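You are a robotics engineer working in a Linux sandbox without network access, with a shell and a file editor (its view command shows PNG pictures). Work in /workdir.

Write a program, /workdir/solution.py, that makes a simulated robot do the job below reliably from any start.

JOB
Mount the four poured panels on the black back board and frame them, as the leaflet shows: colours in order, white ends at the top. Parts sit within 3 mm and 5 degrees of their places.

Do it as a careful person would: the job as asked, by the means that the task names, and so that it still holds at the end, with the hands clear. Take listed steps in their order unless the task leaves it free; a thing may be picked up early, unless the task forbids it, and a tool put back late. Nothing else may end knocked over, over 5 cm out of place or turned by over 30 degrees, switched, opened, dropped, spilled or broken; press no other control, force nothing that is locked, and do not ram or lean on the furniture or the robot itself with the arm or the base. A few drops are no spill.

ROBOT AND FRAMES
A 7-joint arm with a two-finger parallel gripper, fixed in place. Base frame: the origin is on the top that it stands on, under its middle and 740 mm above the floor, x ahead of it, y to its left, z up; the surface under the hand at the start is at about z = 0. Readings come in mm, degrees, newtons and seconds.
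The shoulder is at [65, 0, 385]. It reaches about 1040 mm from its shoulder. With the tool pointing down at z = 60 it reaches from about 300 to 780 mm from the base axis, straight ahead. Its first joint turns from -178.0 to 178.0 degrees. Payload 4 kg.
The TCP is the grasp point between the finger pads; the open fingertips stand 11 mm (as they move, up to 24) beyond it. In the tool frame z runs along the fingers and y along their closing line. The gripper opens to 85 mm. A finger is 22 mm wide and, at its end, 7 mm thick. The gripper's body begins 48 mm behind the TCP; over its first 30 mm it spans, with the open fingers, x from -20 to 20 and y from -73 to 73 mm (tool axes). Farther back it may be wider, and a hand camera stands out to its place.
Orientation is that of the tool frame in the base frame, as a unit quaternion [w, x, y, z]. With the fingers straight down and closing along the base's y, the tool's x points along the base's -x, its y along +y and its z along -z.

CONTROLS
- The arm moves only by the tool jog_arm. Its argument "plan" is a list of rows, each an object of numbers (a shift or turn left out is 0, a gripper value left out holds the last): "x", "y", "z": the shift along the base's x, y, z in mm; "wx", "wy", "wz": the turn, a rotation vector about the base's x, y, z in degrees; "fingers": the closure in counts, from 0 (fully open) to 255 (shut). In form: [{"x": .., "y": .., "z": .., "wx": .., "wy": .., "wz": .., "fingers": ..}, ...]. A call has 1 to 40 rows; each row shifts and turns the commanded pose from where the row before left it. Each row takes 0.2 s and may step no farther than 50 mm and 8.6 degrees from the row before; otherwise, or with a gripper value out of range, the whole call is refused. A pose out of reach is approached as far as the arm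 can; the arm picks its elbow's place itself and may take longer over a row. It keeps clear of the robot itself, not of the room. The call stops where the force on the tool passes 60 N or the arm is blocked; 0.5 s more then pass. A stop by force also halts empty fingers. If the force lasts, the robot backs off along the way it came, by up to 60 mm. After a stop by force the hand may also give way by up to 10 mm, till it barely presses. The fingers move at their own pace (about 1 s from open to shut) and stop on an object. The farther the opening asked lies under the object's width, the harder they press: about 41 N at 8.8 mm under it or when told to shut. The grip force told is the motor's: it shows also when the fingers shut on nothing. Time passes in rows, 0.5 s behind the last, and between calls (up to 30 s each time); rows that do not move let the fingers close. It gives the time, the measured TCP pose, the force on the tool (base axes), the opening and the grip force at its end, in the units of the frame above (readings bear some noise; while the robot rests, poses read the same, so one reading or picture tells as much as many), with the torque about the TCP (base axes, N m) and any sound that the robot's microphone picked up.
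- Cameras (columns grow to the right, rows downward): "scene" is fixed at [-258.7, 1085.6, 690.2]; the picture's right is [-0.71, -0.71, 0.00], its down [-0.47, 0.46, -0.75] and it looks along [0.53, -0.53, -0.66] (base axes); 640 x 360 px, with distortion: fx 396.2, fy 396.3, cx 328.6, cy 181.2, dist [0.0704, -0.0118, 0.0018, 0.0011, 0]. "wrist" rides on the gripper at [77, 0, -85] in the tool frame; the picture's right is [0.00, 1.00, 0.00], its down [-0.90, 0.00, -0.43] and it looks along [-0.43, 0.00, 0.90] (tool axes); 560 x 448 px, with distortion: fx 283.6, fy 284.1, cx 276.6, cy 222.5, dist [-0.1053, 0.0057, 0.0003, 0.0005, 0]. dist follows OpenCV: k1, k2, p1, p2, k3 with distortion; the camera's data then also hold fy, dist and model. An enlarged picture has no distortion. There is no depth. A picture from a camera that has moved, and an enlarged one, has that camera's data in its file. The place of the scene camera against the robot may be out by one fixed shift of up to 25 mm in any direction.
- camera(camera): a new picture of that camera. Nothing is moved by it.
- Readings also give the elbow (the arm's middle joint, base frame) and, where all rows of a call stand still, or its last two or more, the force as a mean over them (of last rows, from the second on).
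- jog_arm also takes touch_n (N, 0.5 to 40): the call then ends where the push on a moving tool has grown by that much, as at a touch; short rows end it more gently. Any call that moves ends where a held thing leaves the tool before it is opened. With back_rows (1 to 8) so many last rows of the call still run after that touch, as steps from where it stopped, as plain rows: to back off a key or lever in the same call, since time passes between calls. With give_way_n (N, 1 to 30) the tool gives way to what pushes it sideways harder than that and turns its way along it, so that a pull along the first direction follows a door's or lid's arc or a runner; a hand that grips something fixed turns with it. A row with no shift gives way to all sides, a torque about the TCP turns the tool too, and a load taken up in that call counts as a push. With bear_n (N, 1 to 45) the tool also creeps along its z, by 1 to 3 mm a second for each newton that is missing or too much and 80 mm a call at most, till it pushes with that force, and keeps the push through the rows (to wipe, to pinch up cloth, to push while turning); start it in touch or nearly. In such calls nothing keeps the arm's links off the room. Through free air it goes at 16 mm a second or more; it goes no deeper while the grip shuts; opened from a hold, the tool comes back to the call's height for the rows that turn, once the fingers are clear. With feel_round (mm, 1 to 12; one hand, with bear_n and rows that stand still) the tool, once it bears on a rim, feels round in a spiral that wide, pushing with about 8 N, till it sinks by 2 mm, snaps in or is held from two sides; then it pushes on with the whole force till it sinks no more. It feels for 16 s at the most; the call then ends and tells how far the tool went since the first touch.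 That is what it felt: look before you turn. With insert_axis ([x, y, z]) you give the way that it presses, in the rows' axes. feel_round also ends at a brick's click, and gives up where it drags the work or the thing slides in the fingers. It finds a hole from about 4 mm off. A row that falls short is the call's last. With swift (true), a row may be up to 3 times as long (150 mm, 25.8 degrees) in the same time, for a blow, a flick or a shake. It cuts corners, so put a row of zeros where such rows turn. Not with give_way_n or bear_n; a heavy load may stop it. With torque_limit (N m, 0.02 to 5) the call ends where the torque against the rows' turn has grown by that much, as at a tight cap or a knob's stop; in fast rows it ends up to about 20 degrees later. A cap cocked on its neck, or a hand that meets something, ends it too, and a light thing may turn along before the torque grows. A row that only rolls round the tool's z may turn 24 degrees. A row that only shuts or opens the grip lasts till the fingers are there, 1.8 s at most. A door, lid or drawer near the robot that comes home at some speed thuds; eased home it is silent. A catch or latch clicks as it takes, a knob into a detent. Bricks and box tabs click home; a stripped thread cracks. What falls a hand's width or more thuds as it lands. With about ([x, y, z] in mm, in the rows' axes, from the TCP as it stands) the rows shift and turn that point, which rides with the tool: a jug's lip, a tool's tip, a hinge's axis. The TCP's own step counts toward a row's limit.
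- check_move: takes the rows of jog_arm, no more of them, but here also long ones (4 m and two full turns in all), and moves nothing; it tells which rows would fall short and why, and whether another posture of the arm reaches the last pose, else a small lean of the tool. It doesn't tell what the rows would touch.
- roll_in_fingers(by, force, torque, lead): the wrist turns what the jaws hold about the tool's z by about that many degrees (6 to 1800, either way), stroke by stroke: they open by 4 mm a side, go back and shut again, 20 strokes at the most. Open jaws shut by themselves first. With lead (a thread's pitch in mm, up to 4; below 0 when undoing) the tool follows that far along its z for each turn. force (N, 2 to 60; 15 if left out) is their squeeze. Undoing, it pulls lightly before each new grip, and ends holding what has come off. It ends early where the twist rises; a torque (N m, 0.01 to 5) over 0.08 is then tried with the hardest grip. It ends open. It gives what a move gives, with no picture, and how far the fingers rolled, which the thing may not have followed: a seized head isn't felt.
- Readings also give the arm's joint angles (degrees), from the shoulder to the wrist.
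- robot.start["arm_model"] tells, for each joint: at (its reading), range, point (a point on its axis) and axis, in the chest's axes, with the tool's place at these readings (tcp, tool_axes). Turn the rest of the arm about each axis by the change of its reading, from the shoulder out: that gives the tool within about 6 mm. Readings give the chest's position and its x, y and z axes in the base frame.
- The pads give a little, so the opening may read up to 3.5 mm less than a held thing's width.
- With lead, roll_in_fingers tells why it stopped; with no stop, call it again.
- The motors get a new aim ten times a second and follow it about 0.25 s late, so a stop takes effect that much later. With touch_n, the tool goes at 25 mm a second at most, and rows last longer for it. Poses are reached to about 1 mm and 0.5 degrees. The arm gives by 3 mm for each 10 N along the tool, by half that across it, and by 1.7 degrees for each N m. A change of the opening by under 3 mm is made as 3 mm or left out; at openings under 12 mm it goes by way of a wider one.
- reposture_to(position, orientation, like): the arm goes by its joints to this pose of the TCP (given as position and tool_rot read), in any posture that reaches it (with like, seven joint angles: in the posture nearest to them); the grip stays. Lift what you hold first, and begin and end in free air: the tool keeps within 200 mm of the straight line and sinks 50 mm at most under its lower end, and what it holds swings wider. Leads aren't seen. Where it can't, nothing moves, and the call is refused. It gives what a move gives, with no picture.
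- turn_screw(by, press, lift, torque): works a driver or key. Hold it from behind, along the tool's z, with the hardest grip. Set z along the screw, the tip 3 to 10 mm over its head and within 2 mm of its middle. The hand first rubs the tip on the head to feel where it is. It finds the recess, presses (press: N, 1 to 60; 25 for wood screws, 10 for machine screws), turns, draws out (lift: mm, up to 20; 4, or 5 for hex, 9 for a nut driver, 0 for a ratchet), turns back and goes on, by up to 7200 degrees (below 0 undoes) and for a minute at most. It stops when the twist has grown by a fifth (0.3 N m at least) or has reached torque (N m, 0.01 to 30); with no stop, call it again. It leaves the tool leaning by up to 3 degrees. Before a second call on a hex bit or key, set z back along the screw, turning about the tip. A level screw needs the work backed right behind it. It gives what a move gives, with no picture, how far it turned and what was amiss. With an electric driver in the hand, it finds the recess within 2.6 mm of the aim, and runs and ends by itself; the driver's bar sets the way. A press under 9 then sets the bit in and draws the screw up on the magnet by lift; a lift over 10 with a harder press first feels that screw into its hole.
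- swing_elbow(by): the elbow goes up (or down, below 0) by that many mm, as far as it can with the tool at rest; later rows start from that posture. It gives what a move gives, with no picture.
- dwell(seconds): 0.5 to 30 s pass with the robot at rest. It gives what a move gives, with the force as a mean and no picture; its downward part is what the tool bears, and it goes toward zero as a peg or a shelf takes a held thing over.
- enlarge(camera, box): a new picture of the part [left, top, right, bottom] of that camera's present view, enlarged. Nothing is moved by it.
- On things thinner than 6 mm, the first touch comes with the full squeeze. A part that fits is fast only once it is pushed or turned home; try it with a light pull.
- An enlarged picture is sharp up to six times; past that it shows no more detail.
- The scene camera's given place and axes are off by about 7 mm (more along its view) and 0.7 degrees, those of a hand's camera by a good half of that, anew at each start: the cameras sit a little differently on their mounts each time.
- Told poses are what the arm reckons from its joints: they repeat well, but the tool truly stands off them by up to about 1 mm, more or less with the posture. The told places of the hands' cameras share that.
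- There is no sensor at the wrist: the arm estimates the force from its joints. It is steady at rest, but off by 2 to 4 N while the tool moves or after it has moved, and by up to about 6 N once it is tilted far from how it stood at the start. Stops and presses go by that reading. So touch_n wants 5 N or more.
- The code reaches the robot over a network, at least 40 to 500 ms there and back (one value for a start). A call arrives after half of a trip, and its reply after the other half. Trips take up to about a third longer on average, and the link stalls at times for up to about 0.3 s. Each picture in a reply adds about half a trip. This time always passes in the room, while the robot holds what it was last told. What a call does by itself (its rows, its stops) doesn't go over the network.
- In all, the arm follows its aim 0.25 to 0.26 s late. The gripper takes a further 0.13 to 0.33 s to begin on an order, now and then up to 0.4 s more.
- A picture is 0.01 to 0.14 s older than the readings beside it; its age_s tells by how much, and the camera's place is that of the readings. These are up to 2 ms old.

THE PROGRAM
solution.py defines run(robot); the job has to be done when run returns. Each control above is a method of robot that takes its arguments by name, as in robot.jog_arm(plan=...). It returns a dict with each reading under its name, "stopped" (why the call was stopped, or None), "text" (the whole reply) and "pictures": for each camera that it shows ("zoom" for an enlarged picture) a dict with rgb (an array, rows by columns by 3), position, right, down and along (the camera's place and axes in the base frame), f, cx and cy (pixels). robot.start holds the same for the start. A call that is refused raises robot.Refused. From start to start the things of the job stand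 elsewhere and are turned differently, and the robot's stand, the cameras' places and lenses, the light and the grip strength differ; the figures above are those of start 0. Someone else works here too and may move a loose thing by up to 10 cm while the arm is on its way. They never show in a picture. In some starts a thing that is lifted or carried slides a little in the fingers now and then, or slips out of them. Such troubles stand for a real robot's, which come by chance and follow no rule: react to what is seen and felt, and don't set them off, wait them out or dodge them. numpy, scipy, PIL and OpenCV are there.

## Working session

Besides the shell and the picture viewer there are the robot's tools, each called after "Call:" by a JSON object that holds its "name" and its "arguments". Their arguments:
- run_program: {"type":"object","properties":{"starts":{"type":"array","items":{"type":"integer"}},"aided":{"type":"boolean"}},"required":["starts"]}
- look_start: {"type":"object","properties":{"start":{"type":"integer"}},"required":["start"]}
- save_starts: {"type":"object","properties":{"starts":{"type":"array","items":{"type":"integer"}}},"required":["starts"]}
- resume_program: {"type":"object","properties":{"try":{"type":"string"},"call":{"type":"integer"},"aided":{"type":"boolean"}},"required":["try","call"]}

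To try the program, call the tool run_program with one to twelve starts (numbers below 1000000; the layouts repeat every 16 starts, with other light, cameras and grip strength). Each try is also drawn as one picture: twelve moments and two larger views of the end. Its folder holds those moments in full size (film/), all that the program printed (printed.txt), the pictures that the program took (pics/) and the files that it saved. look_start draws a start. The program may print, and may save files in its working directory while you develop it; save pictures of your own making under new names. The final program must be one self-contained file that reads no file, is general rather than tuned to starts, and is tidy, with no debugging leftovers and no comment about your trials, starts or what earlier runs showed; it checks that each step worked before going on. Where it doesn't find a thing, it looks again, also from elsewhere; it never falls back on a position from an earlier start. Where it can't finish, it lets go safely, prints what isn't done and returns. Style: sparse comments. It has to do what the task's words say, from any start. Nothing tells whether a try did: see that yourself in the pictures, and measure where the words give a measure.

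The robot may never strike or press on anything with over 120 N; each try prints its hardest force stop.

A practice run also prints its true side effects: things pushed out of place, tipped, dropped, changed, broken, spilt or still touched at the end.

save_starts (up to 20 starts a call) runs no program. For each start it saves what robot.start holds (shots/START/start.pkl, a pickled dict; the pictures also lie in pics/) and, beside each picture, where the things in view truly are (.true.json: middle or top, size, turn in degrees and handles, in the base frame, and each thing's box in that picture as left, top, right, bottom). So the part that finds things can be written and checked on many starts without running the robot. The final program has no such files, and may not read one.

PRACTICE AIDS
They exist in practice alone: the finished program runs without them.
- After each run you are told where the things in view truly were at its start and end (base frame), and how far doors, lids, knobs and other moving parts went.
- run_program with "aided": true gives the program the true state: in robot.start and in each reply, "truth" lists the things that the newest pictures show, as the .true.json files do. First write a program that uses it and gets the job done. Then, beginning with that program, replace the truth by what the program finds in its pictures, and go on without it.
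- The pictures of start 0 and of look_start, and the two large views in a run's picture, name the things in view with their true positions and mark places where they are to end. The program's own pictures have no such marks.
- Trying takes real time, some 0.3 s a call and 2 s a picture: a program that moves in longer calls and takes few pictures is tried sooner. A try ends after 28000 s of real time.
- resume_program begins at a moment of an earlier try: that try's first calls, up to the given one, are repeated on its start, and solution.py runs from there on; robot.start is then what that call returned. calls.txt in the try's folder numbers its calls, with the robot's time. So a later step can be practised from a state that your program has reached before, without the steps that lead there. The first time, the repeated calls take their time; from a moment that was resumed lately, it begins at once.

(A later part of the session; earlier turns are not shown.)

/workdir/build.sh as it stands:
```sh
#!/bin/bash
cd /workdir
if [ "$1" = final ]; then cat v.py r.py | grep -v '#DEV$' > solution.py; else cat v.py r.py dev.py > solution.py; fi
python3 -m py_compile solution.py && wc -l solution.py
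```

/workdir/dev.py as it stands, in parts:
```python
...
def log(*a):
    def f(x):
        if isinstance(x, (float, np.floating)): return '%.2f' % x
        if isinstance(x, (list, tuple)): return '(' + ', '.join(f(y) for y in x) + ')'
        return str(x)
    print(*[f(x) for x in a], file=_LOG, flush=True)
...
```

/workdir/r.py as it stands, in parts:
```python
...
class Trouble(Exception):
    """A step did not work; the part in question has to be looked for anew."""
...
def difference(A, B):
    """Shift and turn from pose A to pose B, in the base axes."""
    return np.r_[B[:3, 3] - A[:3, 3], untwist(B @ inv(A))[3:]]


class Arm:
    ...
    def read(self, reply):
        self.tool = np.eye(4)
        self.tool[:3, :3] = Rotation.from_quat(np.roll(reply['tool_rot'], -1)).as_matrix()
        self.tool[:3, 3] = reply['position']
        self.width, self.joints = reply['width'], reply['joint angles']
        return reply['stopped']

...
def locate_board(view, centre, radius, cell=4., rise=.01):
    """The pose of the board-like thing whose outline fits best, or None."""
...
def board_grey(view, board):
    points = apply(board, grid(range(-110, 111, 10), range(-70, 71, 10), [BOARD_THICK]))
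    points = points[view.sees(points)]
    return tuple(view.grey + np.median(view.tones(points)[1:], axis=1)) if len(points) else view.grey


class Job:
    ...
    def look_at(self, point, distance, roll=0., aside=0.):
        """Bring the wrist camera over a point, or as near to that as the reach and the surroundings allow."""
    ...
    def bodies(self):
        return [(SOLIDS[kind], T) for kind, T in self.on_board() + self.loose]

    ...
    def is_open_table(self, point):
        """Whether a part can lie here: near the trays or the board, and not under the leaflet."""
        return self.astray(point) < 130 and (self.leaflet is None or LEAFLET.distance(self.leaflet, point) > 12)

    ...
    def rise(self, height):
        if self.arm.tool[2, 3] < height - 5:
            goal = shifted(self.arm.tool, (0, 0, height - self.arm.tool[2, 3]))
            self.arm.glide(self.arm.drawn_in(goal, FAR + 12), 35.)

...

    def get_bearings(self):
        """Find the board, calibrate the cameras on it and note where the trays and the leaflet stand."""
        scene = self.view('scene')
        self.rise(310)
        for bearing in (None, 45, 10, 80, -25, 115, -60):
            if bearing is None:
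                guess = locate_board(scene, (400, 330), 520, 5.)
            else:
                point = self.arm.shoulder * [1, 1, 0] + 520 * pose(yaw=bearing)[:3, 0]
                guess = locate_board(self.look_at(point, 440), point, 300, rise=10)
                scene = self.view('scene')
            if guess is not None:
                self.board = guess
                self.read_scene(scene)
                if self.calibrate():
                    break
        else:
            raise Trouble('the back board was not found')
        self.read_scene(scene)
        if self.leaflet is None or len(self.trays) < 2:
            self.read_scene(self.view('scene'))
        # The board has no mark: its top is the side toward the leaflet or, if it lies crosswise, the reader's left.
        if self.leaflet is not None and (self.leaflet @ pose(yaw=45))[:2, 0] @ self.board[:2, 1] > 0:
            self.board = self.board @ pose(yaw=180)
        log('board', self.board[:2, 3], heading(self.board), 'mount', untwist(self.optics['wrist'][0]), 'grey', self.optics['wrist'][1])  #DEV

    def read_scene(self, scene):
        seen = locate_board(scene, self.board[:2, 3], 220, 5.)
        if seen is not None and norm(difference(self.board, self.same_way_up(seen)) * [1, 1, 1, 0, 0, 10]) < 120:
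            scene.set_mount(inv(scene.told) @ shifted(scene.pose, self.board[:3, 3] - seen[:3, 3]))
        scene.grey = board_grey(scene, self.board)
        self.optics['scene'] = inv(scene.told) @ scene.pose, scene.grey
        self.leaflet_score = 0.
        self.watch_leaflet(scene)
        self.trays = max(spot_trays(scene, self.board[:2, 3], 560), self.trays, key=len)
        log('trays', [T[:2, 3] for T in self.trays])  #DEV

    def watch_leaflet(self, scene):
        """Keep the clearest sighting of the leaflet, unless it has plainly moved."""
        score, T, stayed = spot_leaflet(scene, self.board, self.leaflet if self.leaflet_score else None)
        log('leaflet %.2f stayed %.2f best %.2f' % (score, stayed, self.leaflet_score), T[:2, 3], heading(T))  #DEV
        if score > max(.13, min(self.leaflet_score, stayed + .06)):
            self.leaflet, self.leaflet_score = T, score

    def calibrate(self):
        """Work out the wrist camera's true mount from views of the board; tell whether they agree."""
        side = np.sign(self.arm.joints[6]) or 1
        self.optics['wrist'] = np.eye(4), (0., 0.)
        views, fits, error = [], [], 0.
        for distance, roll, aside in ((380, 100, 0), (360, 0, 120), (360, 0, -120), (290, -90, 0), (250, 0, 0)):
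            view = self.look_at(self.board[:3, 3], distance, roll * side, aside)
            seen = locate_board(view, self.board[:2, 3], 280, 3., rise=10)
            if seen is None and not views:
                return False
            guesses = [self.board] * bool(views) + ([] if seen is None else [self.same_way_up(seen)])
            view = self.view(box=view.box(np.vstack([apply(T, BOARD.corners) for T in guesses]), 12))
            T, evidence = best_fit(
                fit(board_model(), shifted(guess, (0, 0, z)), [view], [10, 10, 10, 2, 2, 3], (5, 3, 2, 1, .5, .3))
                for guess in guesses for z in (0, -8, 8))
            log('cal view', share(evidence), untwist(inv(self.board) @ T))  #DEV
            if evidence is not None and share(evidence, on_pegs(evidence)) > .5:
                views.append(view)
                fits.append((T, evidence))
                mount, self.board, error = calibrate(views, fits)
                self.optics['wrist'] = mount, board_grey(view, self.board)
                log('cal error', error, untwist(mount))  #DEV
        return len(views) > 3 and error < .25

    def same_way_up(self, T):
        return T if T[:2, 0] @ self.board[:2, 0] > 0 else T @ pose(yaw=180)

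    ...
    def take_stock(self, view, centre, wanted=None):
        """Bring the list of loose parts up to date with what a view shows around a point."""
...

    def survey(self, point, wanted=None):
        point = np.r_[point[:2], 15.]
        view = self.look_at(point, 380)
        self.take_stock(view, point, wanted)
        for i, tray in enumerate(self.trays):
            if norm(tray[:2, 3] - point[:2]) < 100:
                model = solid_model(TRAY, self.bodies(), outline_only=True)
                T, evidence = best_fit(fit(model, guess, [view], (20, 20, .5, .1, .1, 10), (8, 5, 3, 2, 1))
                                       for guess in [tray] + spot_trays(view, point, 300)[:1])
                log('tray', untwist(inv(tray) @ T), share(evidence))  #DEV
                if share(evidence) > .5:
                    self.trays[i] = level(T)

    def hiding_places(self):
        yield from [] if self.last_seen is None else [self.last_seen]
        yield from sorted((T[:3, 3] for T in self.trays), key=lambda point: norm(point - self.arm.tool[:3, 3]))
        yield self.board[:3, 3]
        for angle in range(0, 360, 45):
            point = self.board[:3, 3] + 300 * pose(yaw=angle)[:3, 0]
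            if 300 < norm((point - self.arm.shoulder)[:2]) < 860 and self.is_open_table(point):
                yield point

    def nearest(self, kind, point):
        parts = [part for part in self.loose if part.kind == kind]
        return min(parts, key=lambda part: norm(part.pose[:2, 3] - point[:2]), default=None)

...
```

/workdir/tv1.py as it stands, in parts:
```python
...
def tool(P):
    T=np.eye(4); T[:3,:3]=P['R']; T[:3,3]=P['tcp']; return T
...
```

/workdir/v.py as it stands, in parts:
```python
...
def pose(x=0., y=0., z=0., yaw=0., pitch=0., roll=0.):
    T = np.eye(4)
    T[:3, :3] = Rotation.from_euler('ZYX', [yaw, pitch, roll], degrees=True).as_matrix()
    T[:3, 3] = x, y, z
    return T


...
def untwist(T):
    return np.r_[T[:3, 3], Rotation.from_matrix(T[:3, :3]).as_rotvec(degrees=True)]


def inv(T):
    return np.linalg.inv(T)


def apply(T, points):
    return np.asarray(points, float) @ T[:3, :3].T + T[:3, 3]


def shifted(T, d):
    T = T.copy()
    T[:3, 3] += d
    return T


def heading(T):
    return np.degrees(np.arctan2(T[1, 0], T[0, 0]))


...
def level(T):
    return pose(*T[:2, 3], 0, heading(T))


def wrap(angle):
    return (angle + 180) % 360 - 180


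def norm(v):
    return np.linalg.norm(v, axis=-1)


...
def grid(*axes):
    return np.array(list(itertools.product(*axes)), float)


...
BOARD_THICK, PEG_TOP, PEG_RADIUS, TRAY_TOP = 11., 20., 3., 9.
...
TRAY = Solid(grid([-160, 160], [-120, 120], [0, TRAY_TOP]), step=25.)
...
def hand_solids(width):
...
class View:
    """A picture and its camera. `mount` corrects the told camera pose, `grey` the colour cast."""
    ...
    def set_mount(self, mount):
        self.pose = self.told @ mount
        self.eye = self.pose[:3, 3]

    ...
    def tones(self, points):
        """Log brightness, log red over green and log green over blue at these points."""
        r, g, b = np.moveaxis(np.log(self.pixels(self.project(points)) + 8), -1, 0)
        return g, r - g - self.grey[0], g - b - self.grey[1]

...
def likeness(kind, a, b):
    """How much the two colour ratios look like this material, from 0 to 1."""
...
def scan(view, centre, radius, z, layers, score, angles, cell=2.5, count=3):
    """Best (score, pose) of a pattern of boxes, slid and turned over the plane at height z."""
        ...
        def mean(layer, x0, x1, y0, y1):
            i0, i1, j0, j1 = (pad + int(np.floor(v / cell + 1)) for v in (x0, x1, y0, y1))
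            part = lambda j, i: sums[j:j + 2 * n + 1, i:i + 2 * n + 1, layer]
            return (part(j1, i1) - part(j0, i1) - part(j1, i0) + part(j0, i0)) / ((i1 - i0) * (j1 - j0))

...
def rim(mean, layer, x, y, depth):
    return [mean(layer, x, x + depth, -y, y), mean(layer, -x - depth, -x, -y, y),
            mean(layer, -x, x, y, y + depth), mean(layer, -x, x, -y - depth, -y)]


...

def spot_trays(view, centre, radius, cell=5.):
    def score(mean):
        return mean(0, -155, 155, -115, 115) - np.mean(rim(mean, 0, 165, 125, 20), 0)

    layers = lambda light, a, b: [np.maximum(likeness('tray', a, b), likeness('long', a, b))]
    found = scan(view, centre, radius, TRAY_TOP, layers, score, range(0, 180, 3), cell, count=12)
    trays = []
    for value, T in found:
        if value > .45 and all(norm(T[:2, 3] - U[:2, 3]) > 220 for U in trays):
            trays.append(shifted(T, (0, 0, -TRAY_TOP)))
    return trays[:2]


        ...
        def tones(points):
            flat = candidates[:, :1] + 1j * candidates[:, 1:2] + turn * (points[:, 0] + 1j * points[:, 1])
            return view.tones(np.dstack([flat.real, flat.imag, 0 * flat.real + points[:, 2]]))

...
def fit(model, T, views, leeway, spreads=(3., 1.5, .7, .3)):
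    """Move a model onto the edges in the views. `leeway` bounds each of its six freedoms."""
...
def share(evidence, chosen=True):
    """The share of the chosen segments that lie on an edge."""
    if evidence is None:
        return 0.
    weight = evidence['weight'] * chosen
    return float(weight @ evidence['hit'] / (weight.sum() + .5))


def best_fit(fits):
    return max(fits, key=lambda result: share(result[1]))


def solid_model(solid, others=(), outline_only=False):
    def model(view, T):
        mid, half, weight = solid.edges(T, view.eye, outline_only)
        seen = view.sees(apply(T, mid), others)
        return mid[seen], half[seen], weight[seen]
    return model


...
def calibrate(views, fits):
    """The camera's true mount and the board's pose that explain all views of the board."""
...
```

```bash
cd /workdir && ls shots | tr '\n' ' '; ls shots/64 shots/64/pics; python3 -c "
import json
d=json.load(open('shots/64/pics/000_scene.true.json'))
print(json.dumps(d)[:2500])"; cat lay.py
```

```text
0 1 10 11 12 13 14 15 2 200 201 202 203 204 205 206 207 208 209 210 211 212 213 214 215 216 217 218 219 220 221 222 223 224 225 226 227 228 229 230 231 232 233 234 235 236 237 238 239 240 241 242 243 244 245 246 247 248 249 250 251 252 253 254 255 256 257 258 259 260 261 262 263 264 265 266 267 268 269 270 271 272 273 274 275 276 277 278 279 281 282 283 284 285 286 287 288 289 290 291 292 293 294 295 3 4 5 6 64 65 68 69 7 8 9 shots/64:
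pics
start.pkl

shots/64/pics:
000_scene.json
000_scene.png
000_scene.true.json
000_wrist.json
000_wrist.png
000_wrist.true.json
{"time_s": 0.0, "things": [{"name": "black back board", "centre": [287.0, 504.0, 10.0], "size": [270.0, 190.0, 20.0], "yaw": -82.0, "tilt": 0, "foot_top_z": [0.0, 20.0], "box": [301, 163, 378, 218]}, {"name": "long oak rail", "centre": [664.0, 516.0, 20.0], "size": [268.0, 16.0, 22.0], "yaw": -79.0, "tilt": 0, "foot_top_z": [9.0, 31.0], "box": [246, 137, 281, 175]}, {"name": "long oak rail", "centre": [558.0, 495.0, 20.0], "size": [268.0, 16.0, 22.0], "yaw": -79.0, "tilt": 0, "foot_top_z": [9.0, 31.0], "box": [270, 143, 303, 182]}, {"name": "short oak rail", "centre": [611.0, 506.0, 20.0], "size": [188.0, 16.0, 22.0], "yaw": 101.0, "tilt": 0, "foot_top_z": [9.0, 31.0], "box": [261, 144, 286, 172]}, {"name": "short oak rail", "centre": [482.0, 507.0, 20.0], "size": [188.0, 16.0, 22.0], "yaw": -61.0, "tilt": 0, "foot_top_z": [9.0, 31.0], "box": [294, 153, 305, 185]}, {"name": "teal poured panel", "centre": [-25.0, 420.0, 17.0], "size": [42.0, 130.0, 16.0], "yaw": 0.0, "tilt": 0, "foot_top_z": [9.0, 25.0], "box": [412, 192, 440, 219]}, {"name": "purple poured panel", "centre": [89.0, 650.0, 17.0], "size": [42.0, 130.0, 16.0], "yaw": 69.0, "tilt": 0, "foot_top_z": [9.0, 25.0], "box": [349, 214, 382, 244]}, {"name": "pink poured panel", "centre": [-69.0, 635.0, 17.0], "size": [42.0, 130.0, 16.0], "yaw": 131.0, "tilt": 0, "foot_top_z": [9.0, 25.0], "box": [387, 237, 430, 253]}, {"name": "gold poured panel", "centre": [54.0, 427.0, 17.0], "size": [42.0, 130.0, 16.0], "yaw": 10.0, "tilt": 0, "foot_top_z": [9.0, 25.0], "box": [394, 185, 416, 212]}, {"name": "panel board", "centre": [25.0, 500.0, 5.0], "size": [240.0, 320.0, 9.0], "yaw": 180.0, "tilt": 0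, "foot_top_z": [0.0, 9.0], "box": [349, 180, 453, 257]}]}
from h import *
import h,json,glob,pickle,time
def layout(n):
    start=pickle.load(open(f'shots/{n}/start.pkl','rb'))
    th={}
    for f in glob.glob(f'shots/{n}/pics/*.true.json'):
        for t in json.load(open(f))['things']: th[(t['name'],*t['centre'])]=t
    class R: pass
    R.start=start; j=Job(R)
    for t in th.values():
        x,y,z=t['centre']; yaw=t.get('yaw',0); nm=t['name']
        if nm=='black back board': j.board=pose(x,y,0,yaw)
        elif nm in('panel board','rail board'): j.trays.append(pose(x,y,0,yaw+(90 if t['size'][0]<t['size'][1] else 0)))
        elif 'poured' in nm: j.loose.append(Part(nm.split()[0],pose(x,y,z,yaw+90)))
        elif 'oak rail' in nm: j.loose.append(Part(nm.split()[0],pose(x,y,z,yaw+180)))
        elif 'leaflet' in nm: j.leaflet=pose(x,y,0,yaw-90)@pose(85)
    scene=View(start['pictures']['scene'])
    if j.leaflet is None or len(j.trays)<2:
        known,lf=j.trays,j.leaflet; j.trays=[]; j.read_scene(scene)
        j.trays=[next((K for K in known if norm(K[:2,3]-T[:2,3])<100),T) for T in j.trays]
        if lf is not None: j.leaflet=lf
    if (j.leaflet@pose(yaw=45))[:2,0]@j.board[:2,1]>0: j.board=j.board@pose(yaw=180)
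    return j
```

View /workdir/shots/64/pics/000_scene.png

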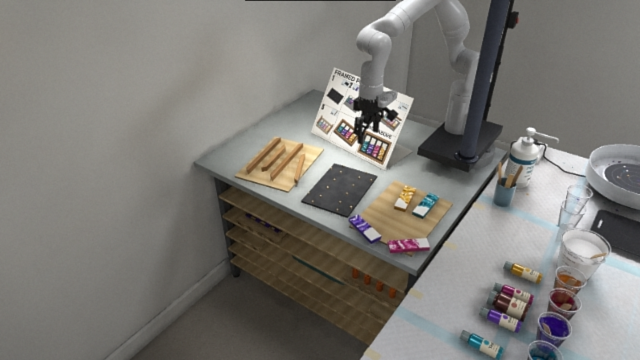

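```bash
cd /workdir && cat > ts0.py <<'E'
import json,glob,pickle,numpy as np,collections
L=collections.defaultdict(dict)
for f in glob.glob('shots/*/pics/*.true.json'):
    n=int(f.split('/')[1])
    for t in json.load(open(f))['things']:
        if t['name'] in('black back board','panel board','rail board') or 'leaflet' in t['name']:
            L[n%16].setdefault(t['name'],set()).add((*t['centre'][:2],t['yaw'],*t['size'][:2]))
for k in sorted(L): print(k,{a[:6]:[tuple(int(v) for v in x[:3]) for x in b] for a,b in L[k].items()})
pickle.dump(dict(L),open('truthL.pkl','wb'))
E
python3 ts0.py
```

```text
0 {'black ': [(287, 504, -82)], 'pictur': [(406, 177, 172)], 'rail b': [(584, 500, -169)], 'panel ': [(25, 500, 180)]}
1 {'black ': [(305, 527, 178)], 'pictur': [(405, 185, -178)], 'rail b': [(599, 517, 180)], 'panel ': [(29, 501, 179)]}
2 {'black ': [(495, 123, 134)], 'panel ': [(300, 336, 135)], 'rail b': [(704, -67, 135)], 'pictur': [(356, -171, 139)]}
3 {'black ': [(405, 350, 166)], 'rail b': [(382, 59, 88)], 'pictur': [(95, 371, 90), (96, 370, 90)], 'panel ': [(400, 625, 90)]}
4 {'black ': [(503, 280, -95)], 'pictur': [(195, 328, 97)], 'panel ': [(498, 568, 86)], 'rail b': [(500, 5, 90)]}
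5 {'black ': [(474, 213, -2)], 'pictur': [(196, 311, 93)], 'panel ': [(495, 524, 95)], 'rail b': [(500, -45, 90)]}
6 {'black ': [(492, 202, -148)], 'pictur': [(367, -112, 146), (367, -113, 146)], 'rail b': [(691, 17, 138)], 'panel ': [(304, 410, 141)]}
7 {'black ': [(310, 470, 180)], 'panel ': [(25, 500, 180)], 'pictur': [(432, 207, 177)], 'rail b': [(590, 495, 179)]}
8 {'black ': [(311, 447, -175)], 'pictur': [(402, 203, 175)], 'panel ': [(24, 501, -178)], 'rail b': [(595, 500, 180)]}
9 {'black ': [(303, 450, -177)], 'pictur': [(388, 176, 172)], 'rail b': [(593, 490, -179)], 'panel ': [(25, 500, 180)]}
10 {'black ': [(504, 290, 159)], 'pictur': [(205, 398, 88)], 'panel ': [(500, 575, 90)], 'rail b': [(480, 12, 91)]}
11 {'black ': [(444, 294, 93)], 'rail b': [(451, 5, 88)], 'pictur': [(139, 413, 97)], 'panel ': [(450, 575, 90)]}
12 {'black ': [(370, 340, 90)], 'pictur': [(93, 378, 92)], 'panel ': [(386, 630, 95)], 'rail b': [(404, 68, 90)]}
13 {'black ': [(309, 471, -83)], 'pictur': [(431, 172, -172), (431, 172, -173)], 'panel ': [(41, 497, -176)], 'rail b': [(583, 512, 179), (584, 512, 179)]}
14 {'black ': [(518, 161, -159)], 'panel ': [(283, 331, 132)], 'pictur': [(376, -131, 134)], 'rail b': [(704, -67, 135)]}
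15 {'black ': [(395, 277, 179)], 'pictur': [(104, 379, 90)], 'panel ': [(394, 561, 96)], 'rail b': [(400, 5, 90)]}
```

```bash
cd /workdir && cat > ts1.py <<'E'
from h import *
import h,json,glob,pickle,time,os
h._LOG=open(os.devnull,'w')
TL=pickle.load(open('truthL.pkl','rb'))
def truth(n):
    d={k[:4]:list(v)[0] for k,v in TL[n%16].items()}
    b=d['blac']; tr=[pose(t[0],t[1],0,t[2]+(90 if t[3]<t[4] else 0)) for t in (d['pane'],d['rail'])]
    l=d['pict']
    return pose(b[0],b[1],0,b[2]),tr,pose(l[0],l[1],0,l[2]-90)@pose(85)
def job(n):
    class R: start=pickle.load(open(f'shots/{n}/start.pkl','rb'))
    j=Job(R); return j,View(R.start['pictures']['scene'],blockers=[(s,j.arm.tool) for s in hand_solids(85)])
NS=sorted(int(x) for x in os.listdir('shots'))
if __name__=='__main__':
  part=int(sys.argv[1]); out=[]
  for n in NS[part::2]:
    j,scene=job(n); B,TR,LF=truth(n)
    g=locate_board(scene,(400,330),520,5.)
    j.board=B; j.read_scene(scene)
    def score(mean): return mean(0,-155,155,-115,115)-np.mean(rim(mean,0,165,125,20),0)
    layers=lambda light,a,b:[np.maximum(likeness('tray',a,b),likeness('long',a,b))]
    found=scan(scene,B[:2,3],560,TRAY_TOP,layers,score,range(0,180,3),5.,count=12)
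    bl=np.median(scene.tones(apply(B,grid(range(-110,111,10),range(-70,71,10),[11])))[0])
    c=[]
    for v,T in found:
        T=shifted(T,(0,0,-9))
        U,e=fit(solid_model(TRAY,outline_only=True),T,[scene],(20,20,.5,.1,.1,10),(8,5,3,2,1))
        li=np.median(scene.tones(apply(T,grid(range(-150,151,20),range(-110,111,20),[9])))[0])
        c.append(dict(v=v,T=T,U=U,sh=share(e),li=li-bl,d=norm(T[:2,3]-B[:2,3]),err=min(norm(T[:2,3]-t[:2,3]) for t in TR),erru=min(norm(U[:2,3]-t[:2,3]) for t in TR)))
    out.append(dict(n=n,board=None if g is None else norm(g[:2,3]-B[:2,3]),lf=None if j.leaflet is None else (norm(j.leaflet[:2,3]-LF[:2,3]),wrap(heading(j.leaflet)-heading(LF)),j.leaflet_score),trays=[min(norm(T[:2,3]-t[:2,3]) for t in TR) for T in j.trays],c=c))
  pickle.dump(out,open(f'ts1_{part}.pkl','wb'))
E
export OMP_NUM_THREADS=1 OPENBLAS_NUM_THREADS=1; time (python3 ts1.py 0 & python3 ts1.py 1; wait)
```

```text
real	2m2.994s
user	3m42.895s
sys	0m15.523s
```

```bash
cd /workdir && cat > ts2.py <<'E'
import pickle,numpy as np
np.set_printoptions(precision=2,suppress=True,linewidth=200)
O=sorted(pickle.load(open('ts1_0.pkl','rb'))+pickle.load(open('ts1_1.pkl','rb')),key=lambda o:(o['n']%16,o['n']))
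print(len(O))
for o in O:
    bad=[]
    if o['board'] is None or o['board']>45: bad.append('board %s'%o['board'])
    if o['lf'] is None or o['lf'][0]>30 or abs(o['lf'][1])>5: bad.append('lf %s'%(o['lf'] and np.array(o['lf'])))
    if len(o['trays'])<2 or max(o['trays'])>40: bad.append('trays %s'%np.array(o['trays']))
    if bad: print(o['n']%16,o['n'],bad)
C=[c for o in O for c in o['c']]
for name,sel in (('good',lambda c:c['err']<25),('false',lambda c:c['err']>200)):
    X=np.array([[c[k] for k in('v','sh','li','d','erru')] for c in C if sel(c)]); print(name,len(X)); print(np.percentile(X,[0,2,10,50,90,98,100],axis=0))
print('lf scores',np.percentile([o['lf'][2] for o in O if o['lf']],[0,2,10,50,90]))
E
python3 ts2.py
```

```text
115
0 64 ['trays [  5.36 387.17]']
1 289 ['board 48.91087056424047']
2 242 ['board None', 'lf [31.51 -2.    0.25]', 'trays [55.45 22.61]']
7 263 ['lf [38.43 -3.    0.23]']
7 279 ['board 45.56879886279178']
8 200 ['board 57.75433456548183']
9 281 ['trays [  0.   345.42]']
13 205 ['lf [167.18  -1.     0.15]']
14 206 ['trays [10.83]']
14 222 ['board None', 'lf [50.51 -8.    0.21]', 'trays [ 67.26 340.99]']
good 292
[[  0.51   0.2    0.29 235.85   0.24]
 [  0.55   0.3    0.37 252.87   0.52]
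 [  0.6    0.51   0.47 261.2    1.43]
 [  0.69   0.74   0.61 281.6    4.91]
 [  0.95   0.87   0.77 303.08  17.09]
 [  0.97   0.9    0.86 313.82  33.77]
 [  0.98   0.92   0.89 321.91  40.18]]
false 11
[[  0.56   0.21  -0.28 367.05 301.03]
 [  0.56   0.23  -0.27 372.13 301.65]
 [  0.56   0.29  -0.25 392.46 304.12]
 [  0.61   0.46   0.15 450.69 342.1 ]
 [  0.66   0.56   0.26 522.42 389.73]
 [  0.69   0.67   0.29 523.09 399.22]
 [  0.7    0.7    0.29 523.26 401.6 ]]
lf scores [0.15 0.19 0.21 0.27 0.31]
```

```bash
cd /workdir && python3 -c "
import cv2,numpy as np
ims=[cv2.imread(f'shots/{n}/pics/000_scene.png') for n in (242,222,205,206,281,200)]
cv2.imwrite('t1.png',np.vstack([np.hstack(ims[i:i+2]) for i in (0,2,4)]))"
```

```text
(no output)
```

View /workdir/t1.png

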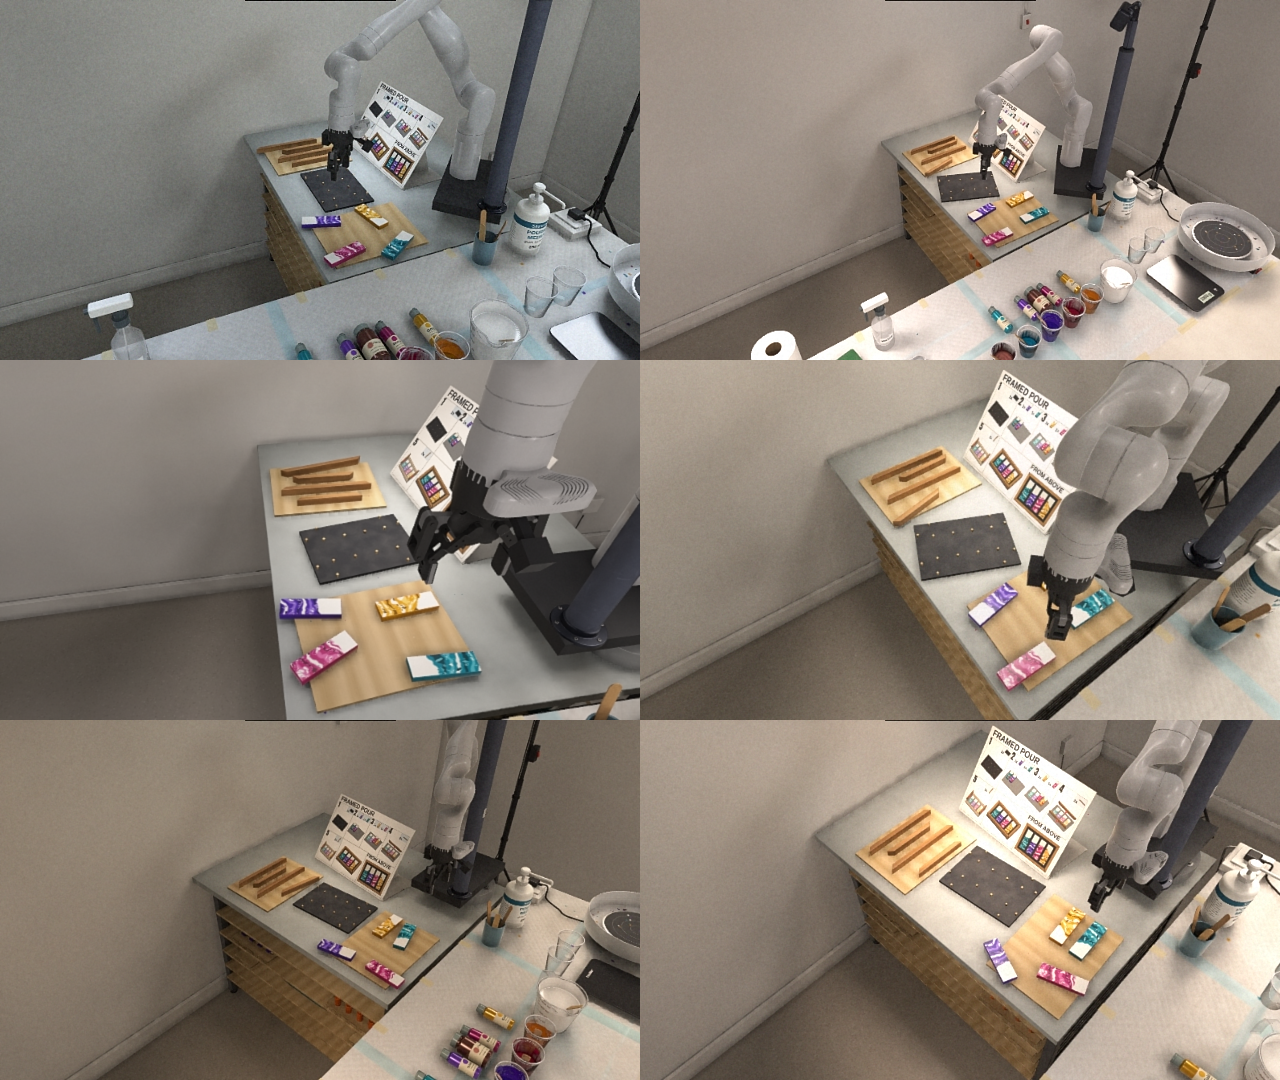

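```bash
cd /workdir && grep -h '^tray ' runs/02[1-3]_*/log.txt | awk '{print $NF}' | sort -n | awk '{a[NR]=$1} END{print NR, a[1],a[2],a[3],a[4],a[5],a[6],a[8],a[12],a[int(NR/2)]}'; grep -H '^tray ' runs/02[1-3]_*/log.txt | awk '$NF<.6' | cut -c1-120; python3 -c "
import pickle,os,numpy as np
P=np.array([pickle.load(open(f'shots/{n}/start.pkl','rb'))['position'] for n in os.listdir('shots')])
print(P.min(0),P.max(0))"; sed -n 1,45p runs/022_start56/log.txt | cut -c1-170
```

```text
87 0.26 0.26 0.26 0.26 0.27 0.27 0.27 0.28 0.83
runs/023_start64/log.txt:tray [-18.08   6.97   0.01  -0.01   0.02  -0.39] 0.27
runs/023_start64/log.txt:tray [-18.17   7.25  -0.05  -0.01   0.02  -0.33] 0.27
runs/023_start64/log.txt:tray [-17.89   7.5    0.07  -0.     0.    -0.37] 0.26
runs/023_start64/log.txt:tray [-18.41   7.2   -0.08  -0.01   0.01  -0.5 ] 0.28
runs/023_start64/log.txt:tray [-18.44   7.58  -0.14   0.    -0.01  -0.59] 0.27
runs/023_start64/log.txt:tray [-18.11   6.92   0.17  -0.    -0.01  -0.38] 0.26
runs/023_start64/log.txt:tray [-18.18   6.93   0.25  -0.     0.    -0.46] 0.26
runs/023_start64/log.txt:tray [-18.02   6.79   0.12  -0.     0.01  -0.33] 0.26
runs/023_start64/log.txt:tray [-18.43   7.4    0.01  -0.01   0.    -0.5 ] 0.27
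runs/023_start64/log.txt:tray [-18.09   7.63  -0.04   0.     0.    -0.49] 0.28
runs/023_start64/log.txt:tray [-18.43   7.24  -0.25  -0.01  -0.    -0.37] 0.27
runs/023_start64/log.txt:tray [-18.16   7.4   -0.22  -0.01   0.01  -0.42] 0.27
runs/023_start64/log.txt:tray [-17.94   7.77  -0.02   0.01  -0.01  -0.55] 0.29
[-106.8  -95.2  241.5] [568.4 526.2 348.9]
   #1 camera scene
   #2 jog 2  t 1.30 [496.9, 177.0, 310.2] F [-0.3, 0.2, -0.5] w 85.10 0.00 J [-3, 32, -40, 88, 22, 67, 138] Ez 739  
locate_board (([322.24 446.48], 4, 0.98), ([294.68 444.33], 4, 0.74))
locate_board (([322.24 446.48], 4, 0.98), ([294.69 444.34], 4, 0.74))
leaflet 0.26 stayed 0.00 best 0.00 [425.24 282.48] 86.00
trays ([612.24 496.48], [ 28.97 501.2 ])
travel room 7 (0.00, 0.00, (0, 1))
   #3 jog 9  t 5.60 [333.1, 442.1, 289.0] F [0.0, -0.3, -0.1] w 85.10 0.10 J [38, 38, -34, 80, 22, 67, 84] Ez 715  
   #4 camera wrist
locate_board (([307.   444.44], 4, 0.96), ([288.15 442.75], 9, 0.21))
   #5 enlarge (136, 0, 386, 260)
cal view 0.97 [-14.77  -0.5   -6.5   -0.16   0.35  -0.13]
cal error 0.07 [ 0.02  2.11 -5.88 -0.31  0.24  0.11]
travel room 200 (0.00, 0.00, (0, 1))
   #6 jog 14  t 10.00 [197.0, 489.3, 270.2] F [0.1, 0.0, 0.1] w 85.10 0.10 J [68, 34, -9, 85, 6, 60, -18] Ez 732  
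   #7 camera wrist
locate_board (([308.52 448.05], 4, 0.96), ([273.85 434.46], 4, 0.53))
   #8 enlarge (225, 0, 505, 262)
cal view 0.96 [-0.58  1.67  0.07  0.21  0.13  0.03]
cal error 0.09 [ 0.55  1.59 -5.98 -0.37  0.3   0.2 ]
travel room 147 (0.00, 0.00, (0, 1))
   #9 jog 7  t 13.10 [407.4, 375.3, 269.1] F [-0.5, 0.5, -0.2] w 85.10 0.10 J [41, 35, -9, 84, 5, 61, 9] Ez 729  
   #10 camera wrist
locate_board (([309.42 448.82], 4, 0.96), ([283.17 446.94], 4, 0.77))
   #11 enlarge (44, 0, 325, 263)
cal view 0.96 [-0.03  1.51  0.34  0.05  0.21 -0.05]
cal error 0.15 [ 0.11  1.36 -5.35 -0.39  0.52 -0.03]
travel room 148 (0.00, 0.00, (0, 1))
   #12 jog 13  t 17.40 [285.9, 460.4, 200.0] F [0.0, 0.3, 0.4] w 85.10 0.00 J [72, 40, 14, 89, -12, 52, -83] Ez 705  
   #13 camera wrist
locate_board (([310.59 447.2 ], 4, 0.96), ([284.68 460.76], 26, 0.12))
   #14 enlarge (94, 0, 425, 293)
cal view 0.96 [ 0.41 -0.47 -0.08  0.11  0.16  0.01]
cal error 0.13 [-0.06  2.54 -5.03 -0.24  0.54 -0.03]
travel room 129 (0.00, 0.00, (0, 1))
   #15 jog 13  t 21.80 [293.0, 416.8, 162.4] F [1.0, 0.4, 0.6] w 85.10 0.00 J [54, 40, -10, 98, 9, 41, -8] Ez 706  
   #16 camera wrist
locate_board (([310.   447.48], 5, 0.96), ([282.33 445.27], -176, 0.66))
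   #17 enlarge (74, 0, 472, 301)
cal view 0.96 [-0.09 -0.07 -0.38  0.17 -0.05  0.01]
cal error 0.12 [-0.    2.53 -5.16 -0.24  0.53 -0.03]
locate_board (([322.22 446.51], 4, 0.98), ([294.67 444.37], 4, 0.74))
leaflet 0.26 stayed 0.00 best 0.00 [413.18 283.32] 86.00
trays ([600.18 497.32], [ 16.91 502.05])
board [310.18 447.32] -175.51 mount [-0.    2.53 -5.16 -0.24  0.53 -0.03] grey (0.00, -0.02)
```

```bash
cd /workdir && cp r.py r_v6.py && cp v.py v_v6.py && python3 - <<'E'
v=open('v.py').read(); r=open('r.py').read()
def rep(s,a,b):
    assert s.count(a)==1,(s.count(a),a); return s.replace(a,b)
v=rep(v,'''def spot_trays(view, centre, radius, cell=5.):
    def score(mean):''','''def spot_trays(view, centre, radius, cell=5.):
    """Guesses at wooden trays, as (score, pose); the nearer to the centre, the better."""
    def score(mean):''')
v=rep(v,'''    trays = []
    for value, T in found:
        if value > .45 and all(norm(T[:2, 3] - U[:2, 3]) > 220 for U in trays):
            trays.append(shifted(T, (0, 0, -TRAY_TOP)))
    return trays[:2]
''','''    return [(value - max(0, norm(T[:2, 3] - centre[:2]) - 320) / 400, level(T)) for value, T in found]
''')
a=r.index("    def get_bearings(self):"); b=r.index("    def watch_leaflet")
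r=r[:a]+'''    def get_bearings(self):
        """Find the board, calibrate the cameras on it and note where the trays and the leaflet stand."""
        scenes = [self.view('scene')]
        self.rise(310)
        for bearing in (None, 45, 10, 80):
            if bearing is None:
                guess = locate_board(scenes[0], (400, 330), 520, 5.)
            else:
                point = self.arm.shoulder * [1, 1, 0] + 520 * pose(yaw=bearing)[:3, 0]
                guess = locate_board(self.look_at(point, 440), point, 300, rise=10)
                scenes.append(self.view('scene'))
            if guess is not None:
                self.board = guess
                self.read_scenes(scenes)
                if self.calibrate(scenes):
                    break
        else:
            raise Trouble('the back board was not found')
        # The board has no mark: its top is the side toward the leaflet or, if it lies crosswise, the reader's left.
        if self.leaflet is not None and (self.leaflet @ pose(yaw=45))[:2, 0] @ self.board[:2, 1] > 0:
            self.board = self.board @ pose(yaw=180)
        log('board', self.board[:2, 3], heading(self.board), 'mount', untwist(self.optics['wrist'][0]), 'grey', self.optics['wrist'][1])  #DEV

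    def read_scenes(self, scenes):
        """Set the scene camera right by the board, then place the leaflet and the trays, which the arm may hide."""
        for scene in scenes:
            seen = locate_board(scene, self.board[:2, 3], 220, 5.)
            if seen is not None and norm(difference(self.board, self.same_way_up(seen)) * [1, 1, 1, 0, 0, 10]) < 120:
                mount = inv(scene.told) @ shifted(scene.pose, self.board[:3, 3] - seen[:3, 3])
                self.optics['scene'] = mount, board_grey(scene, seen)
                break
        self.leaflet_score, self.trays, guesses = 0., [], []
        for scene in scenes:
            mount, scene.grey = self.optics['scene']
            scene.set_mount(mount)
            self.watch_leaflet(scene)
            guesses += spot_trays(scene, self.board[:2, 3], 500)
        for value, T in sorted(guesses, key=first, reverse=True):
            if value > .45 and len(self.trays) < 2 and all(norm(T[:2, 3] - U[:2, 3]) > 220 for U in self.trays):
                self.trays.append(T)
        log('trays', [T[:2, 3] for T in self.trays])  #DEV

'''+r[b:]
r=rep(r,"    def calibrate(self):\n","    def calibrate(self, scenes):\n")
r=rep(r,'''                log('cal error', error, untwist(mount))  #DEV
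''','''                log('cal error', error, untwist(mount))  #DEV
                if len(views) in (1, 3):
                    scenes.append(self.view('scene'))
                    self.read_scenes(scenes)
''')
a=r.index("    def survey(self"); b=r.index("    def nearest(self")
r=r[:a]+'''    def survey(self, point, wanted=None):
        """Look over a place for parts, and confirm, drop or add the tray that stands there."""
        point = np.r_[point[:2], 15.]
        view = self.look_at(point, 380)
        self.take_stock(view, point, wanted)
        known = [T for T in self.trays if norm(T[:2, 3] - point[:2]) < 100]
        self.trays = [T for T in self.trays if norm(T[:2, 3] - point[:2]) >= 100]
        if len(self.trays) < 2:
            model = solid_model(TRAY, self.bodies(), outline_only=True)
            T, evidence = best_fit(fit(model, guess, [view], (20, 20, .5, .1, .1, 10), (8, 5, 3, 2, 1))
                                   for guess in known + [T for _, T in spot_trays(view, point, 300)[:1]])
            log('tray', T[:2, 3], share(evidence))  #DEV
            if share(evidence) > .45 and all(norm(T[:2, 3] - U[:2, 3]) > 220 for U in self.trays + [self.board]):
                self.trays.append(level(T))

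    def hiding_places(self):
        yield from [] if self.last_seen is None else [self.last_seen]
        yield from sorted((T[:3, 3] for T in self.trays), key=lambda point: norm(point - self.arm.tool[:3, 3]))
        yield self.board[:3, 3]
        for angle in range(0, 360, 45):
            point = self.board[:3, 3] + 300 * pose(yaw=angle)[:3, 0]
            if 300 < norm((point - self.arm.shoulder)[:2]) < 860 and self.is_open_table(point):
                yield point

'''+r[b:]
open('v.py','w').write(v); open('r.py','w').write(r)
E
./build.sh; cat > ts3.py <<'E'
from ts1 import *
part=int(sys.argv[1])
for n in NS[part::2]:
    j,scene=job(n); B,TR,LF=truth(n)
    j.board=B; j.read_scenes([scene])
    e=np.array([min(norm(T[:2,3]-t[:2,3]) for t in TR) for T in j.trays])
    if len(e)<2 or e.max()>40: print(n,e)
E
export OMP_NUM_THREADS=1 OPENBLAS_NUM_THREADS=1; time (python3 ts3.py 0 & python3 ts3.py 1; wait)
```

```text
1619 solution.py
206 [10.83]
222 [58.07]
242 [53.23 22.61]
real	1m19.909s
user	2m15.871s
sys	0m16.777s
```

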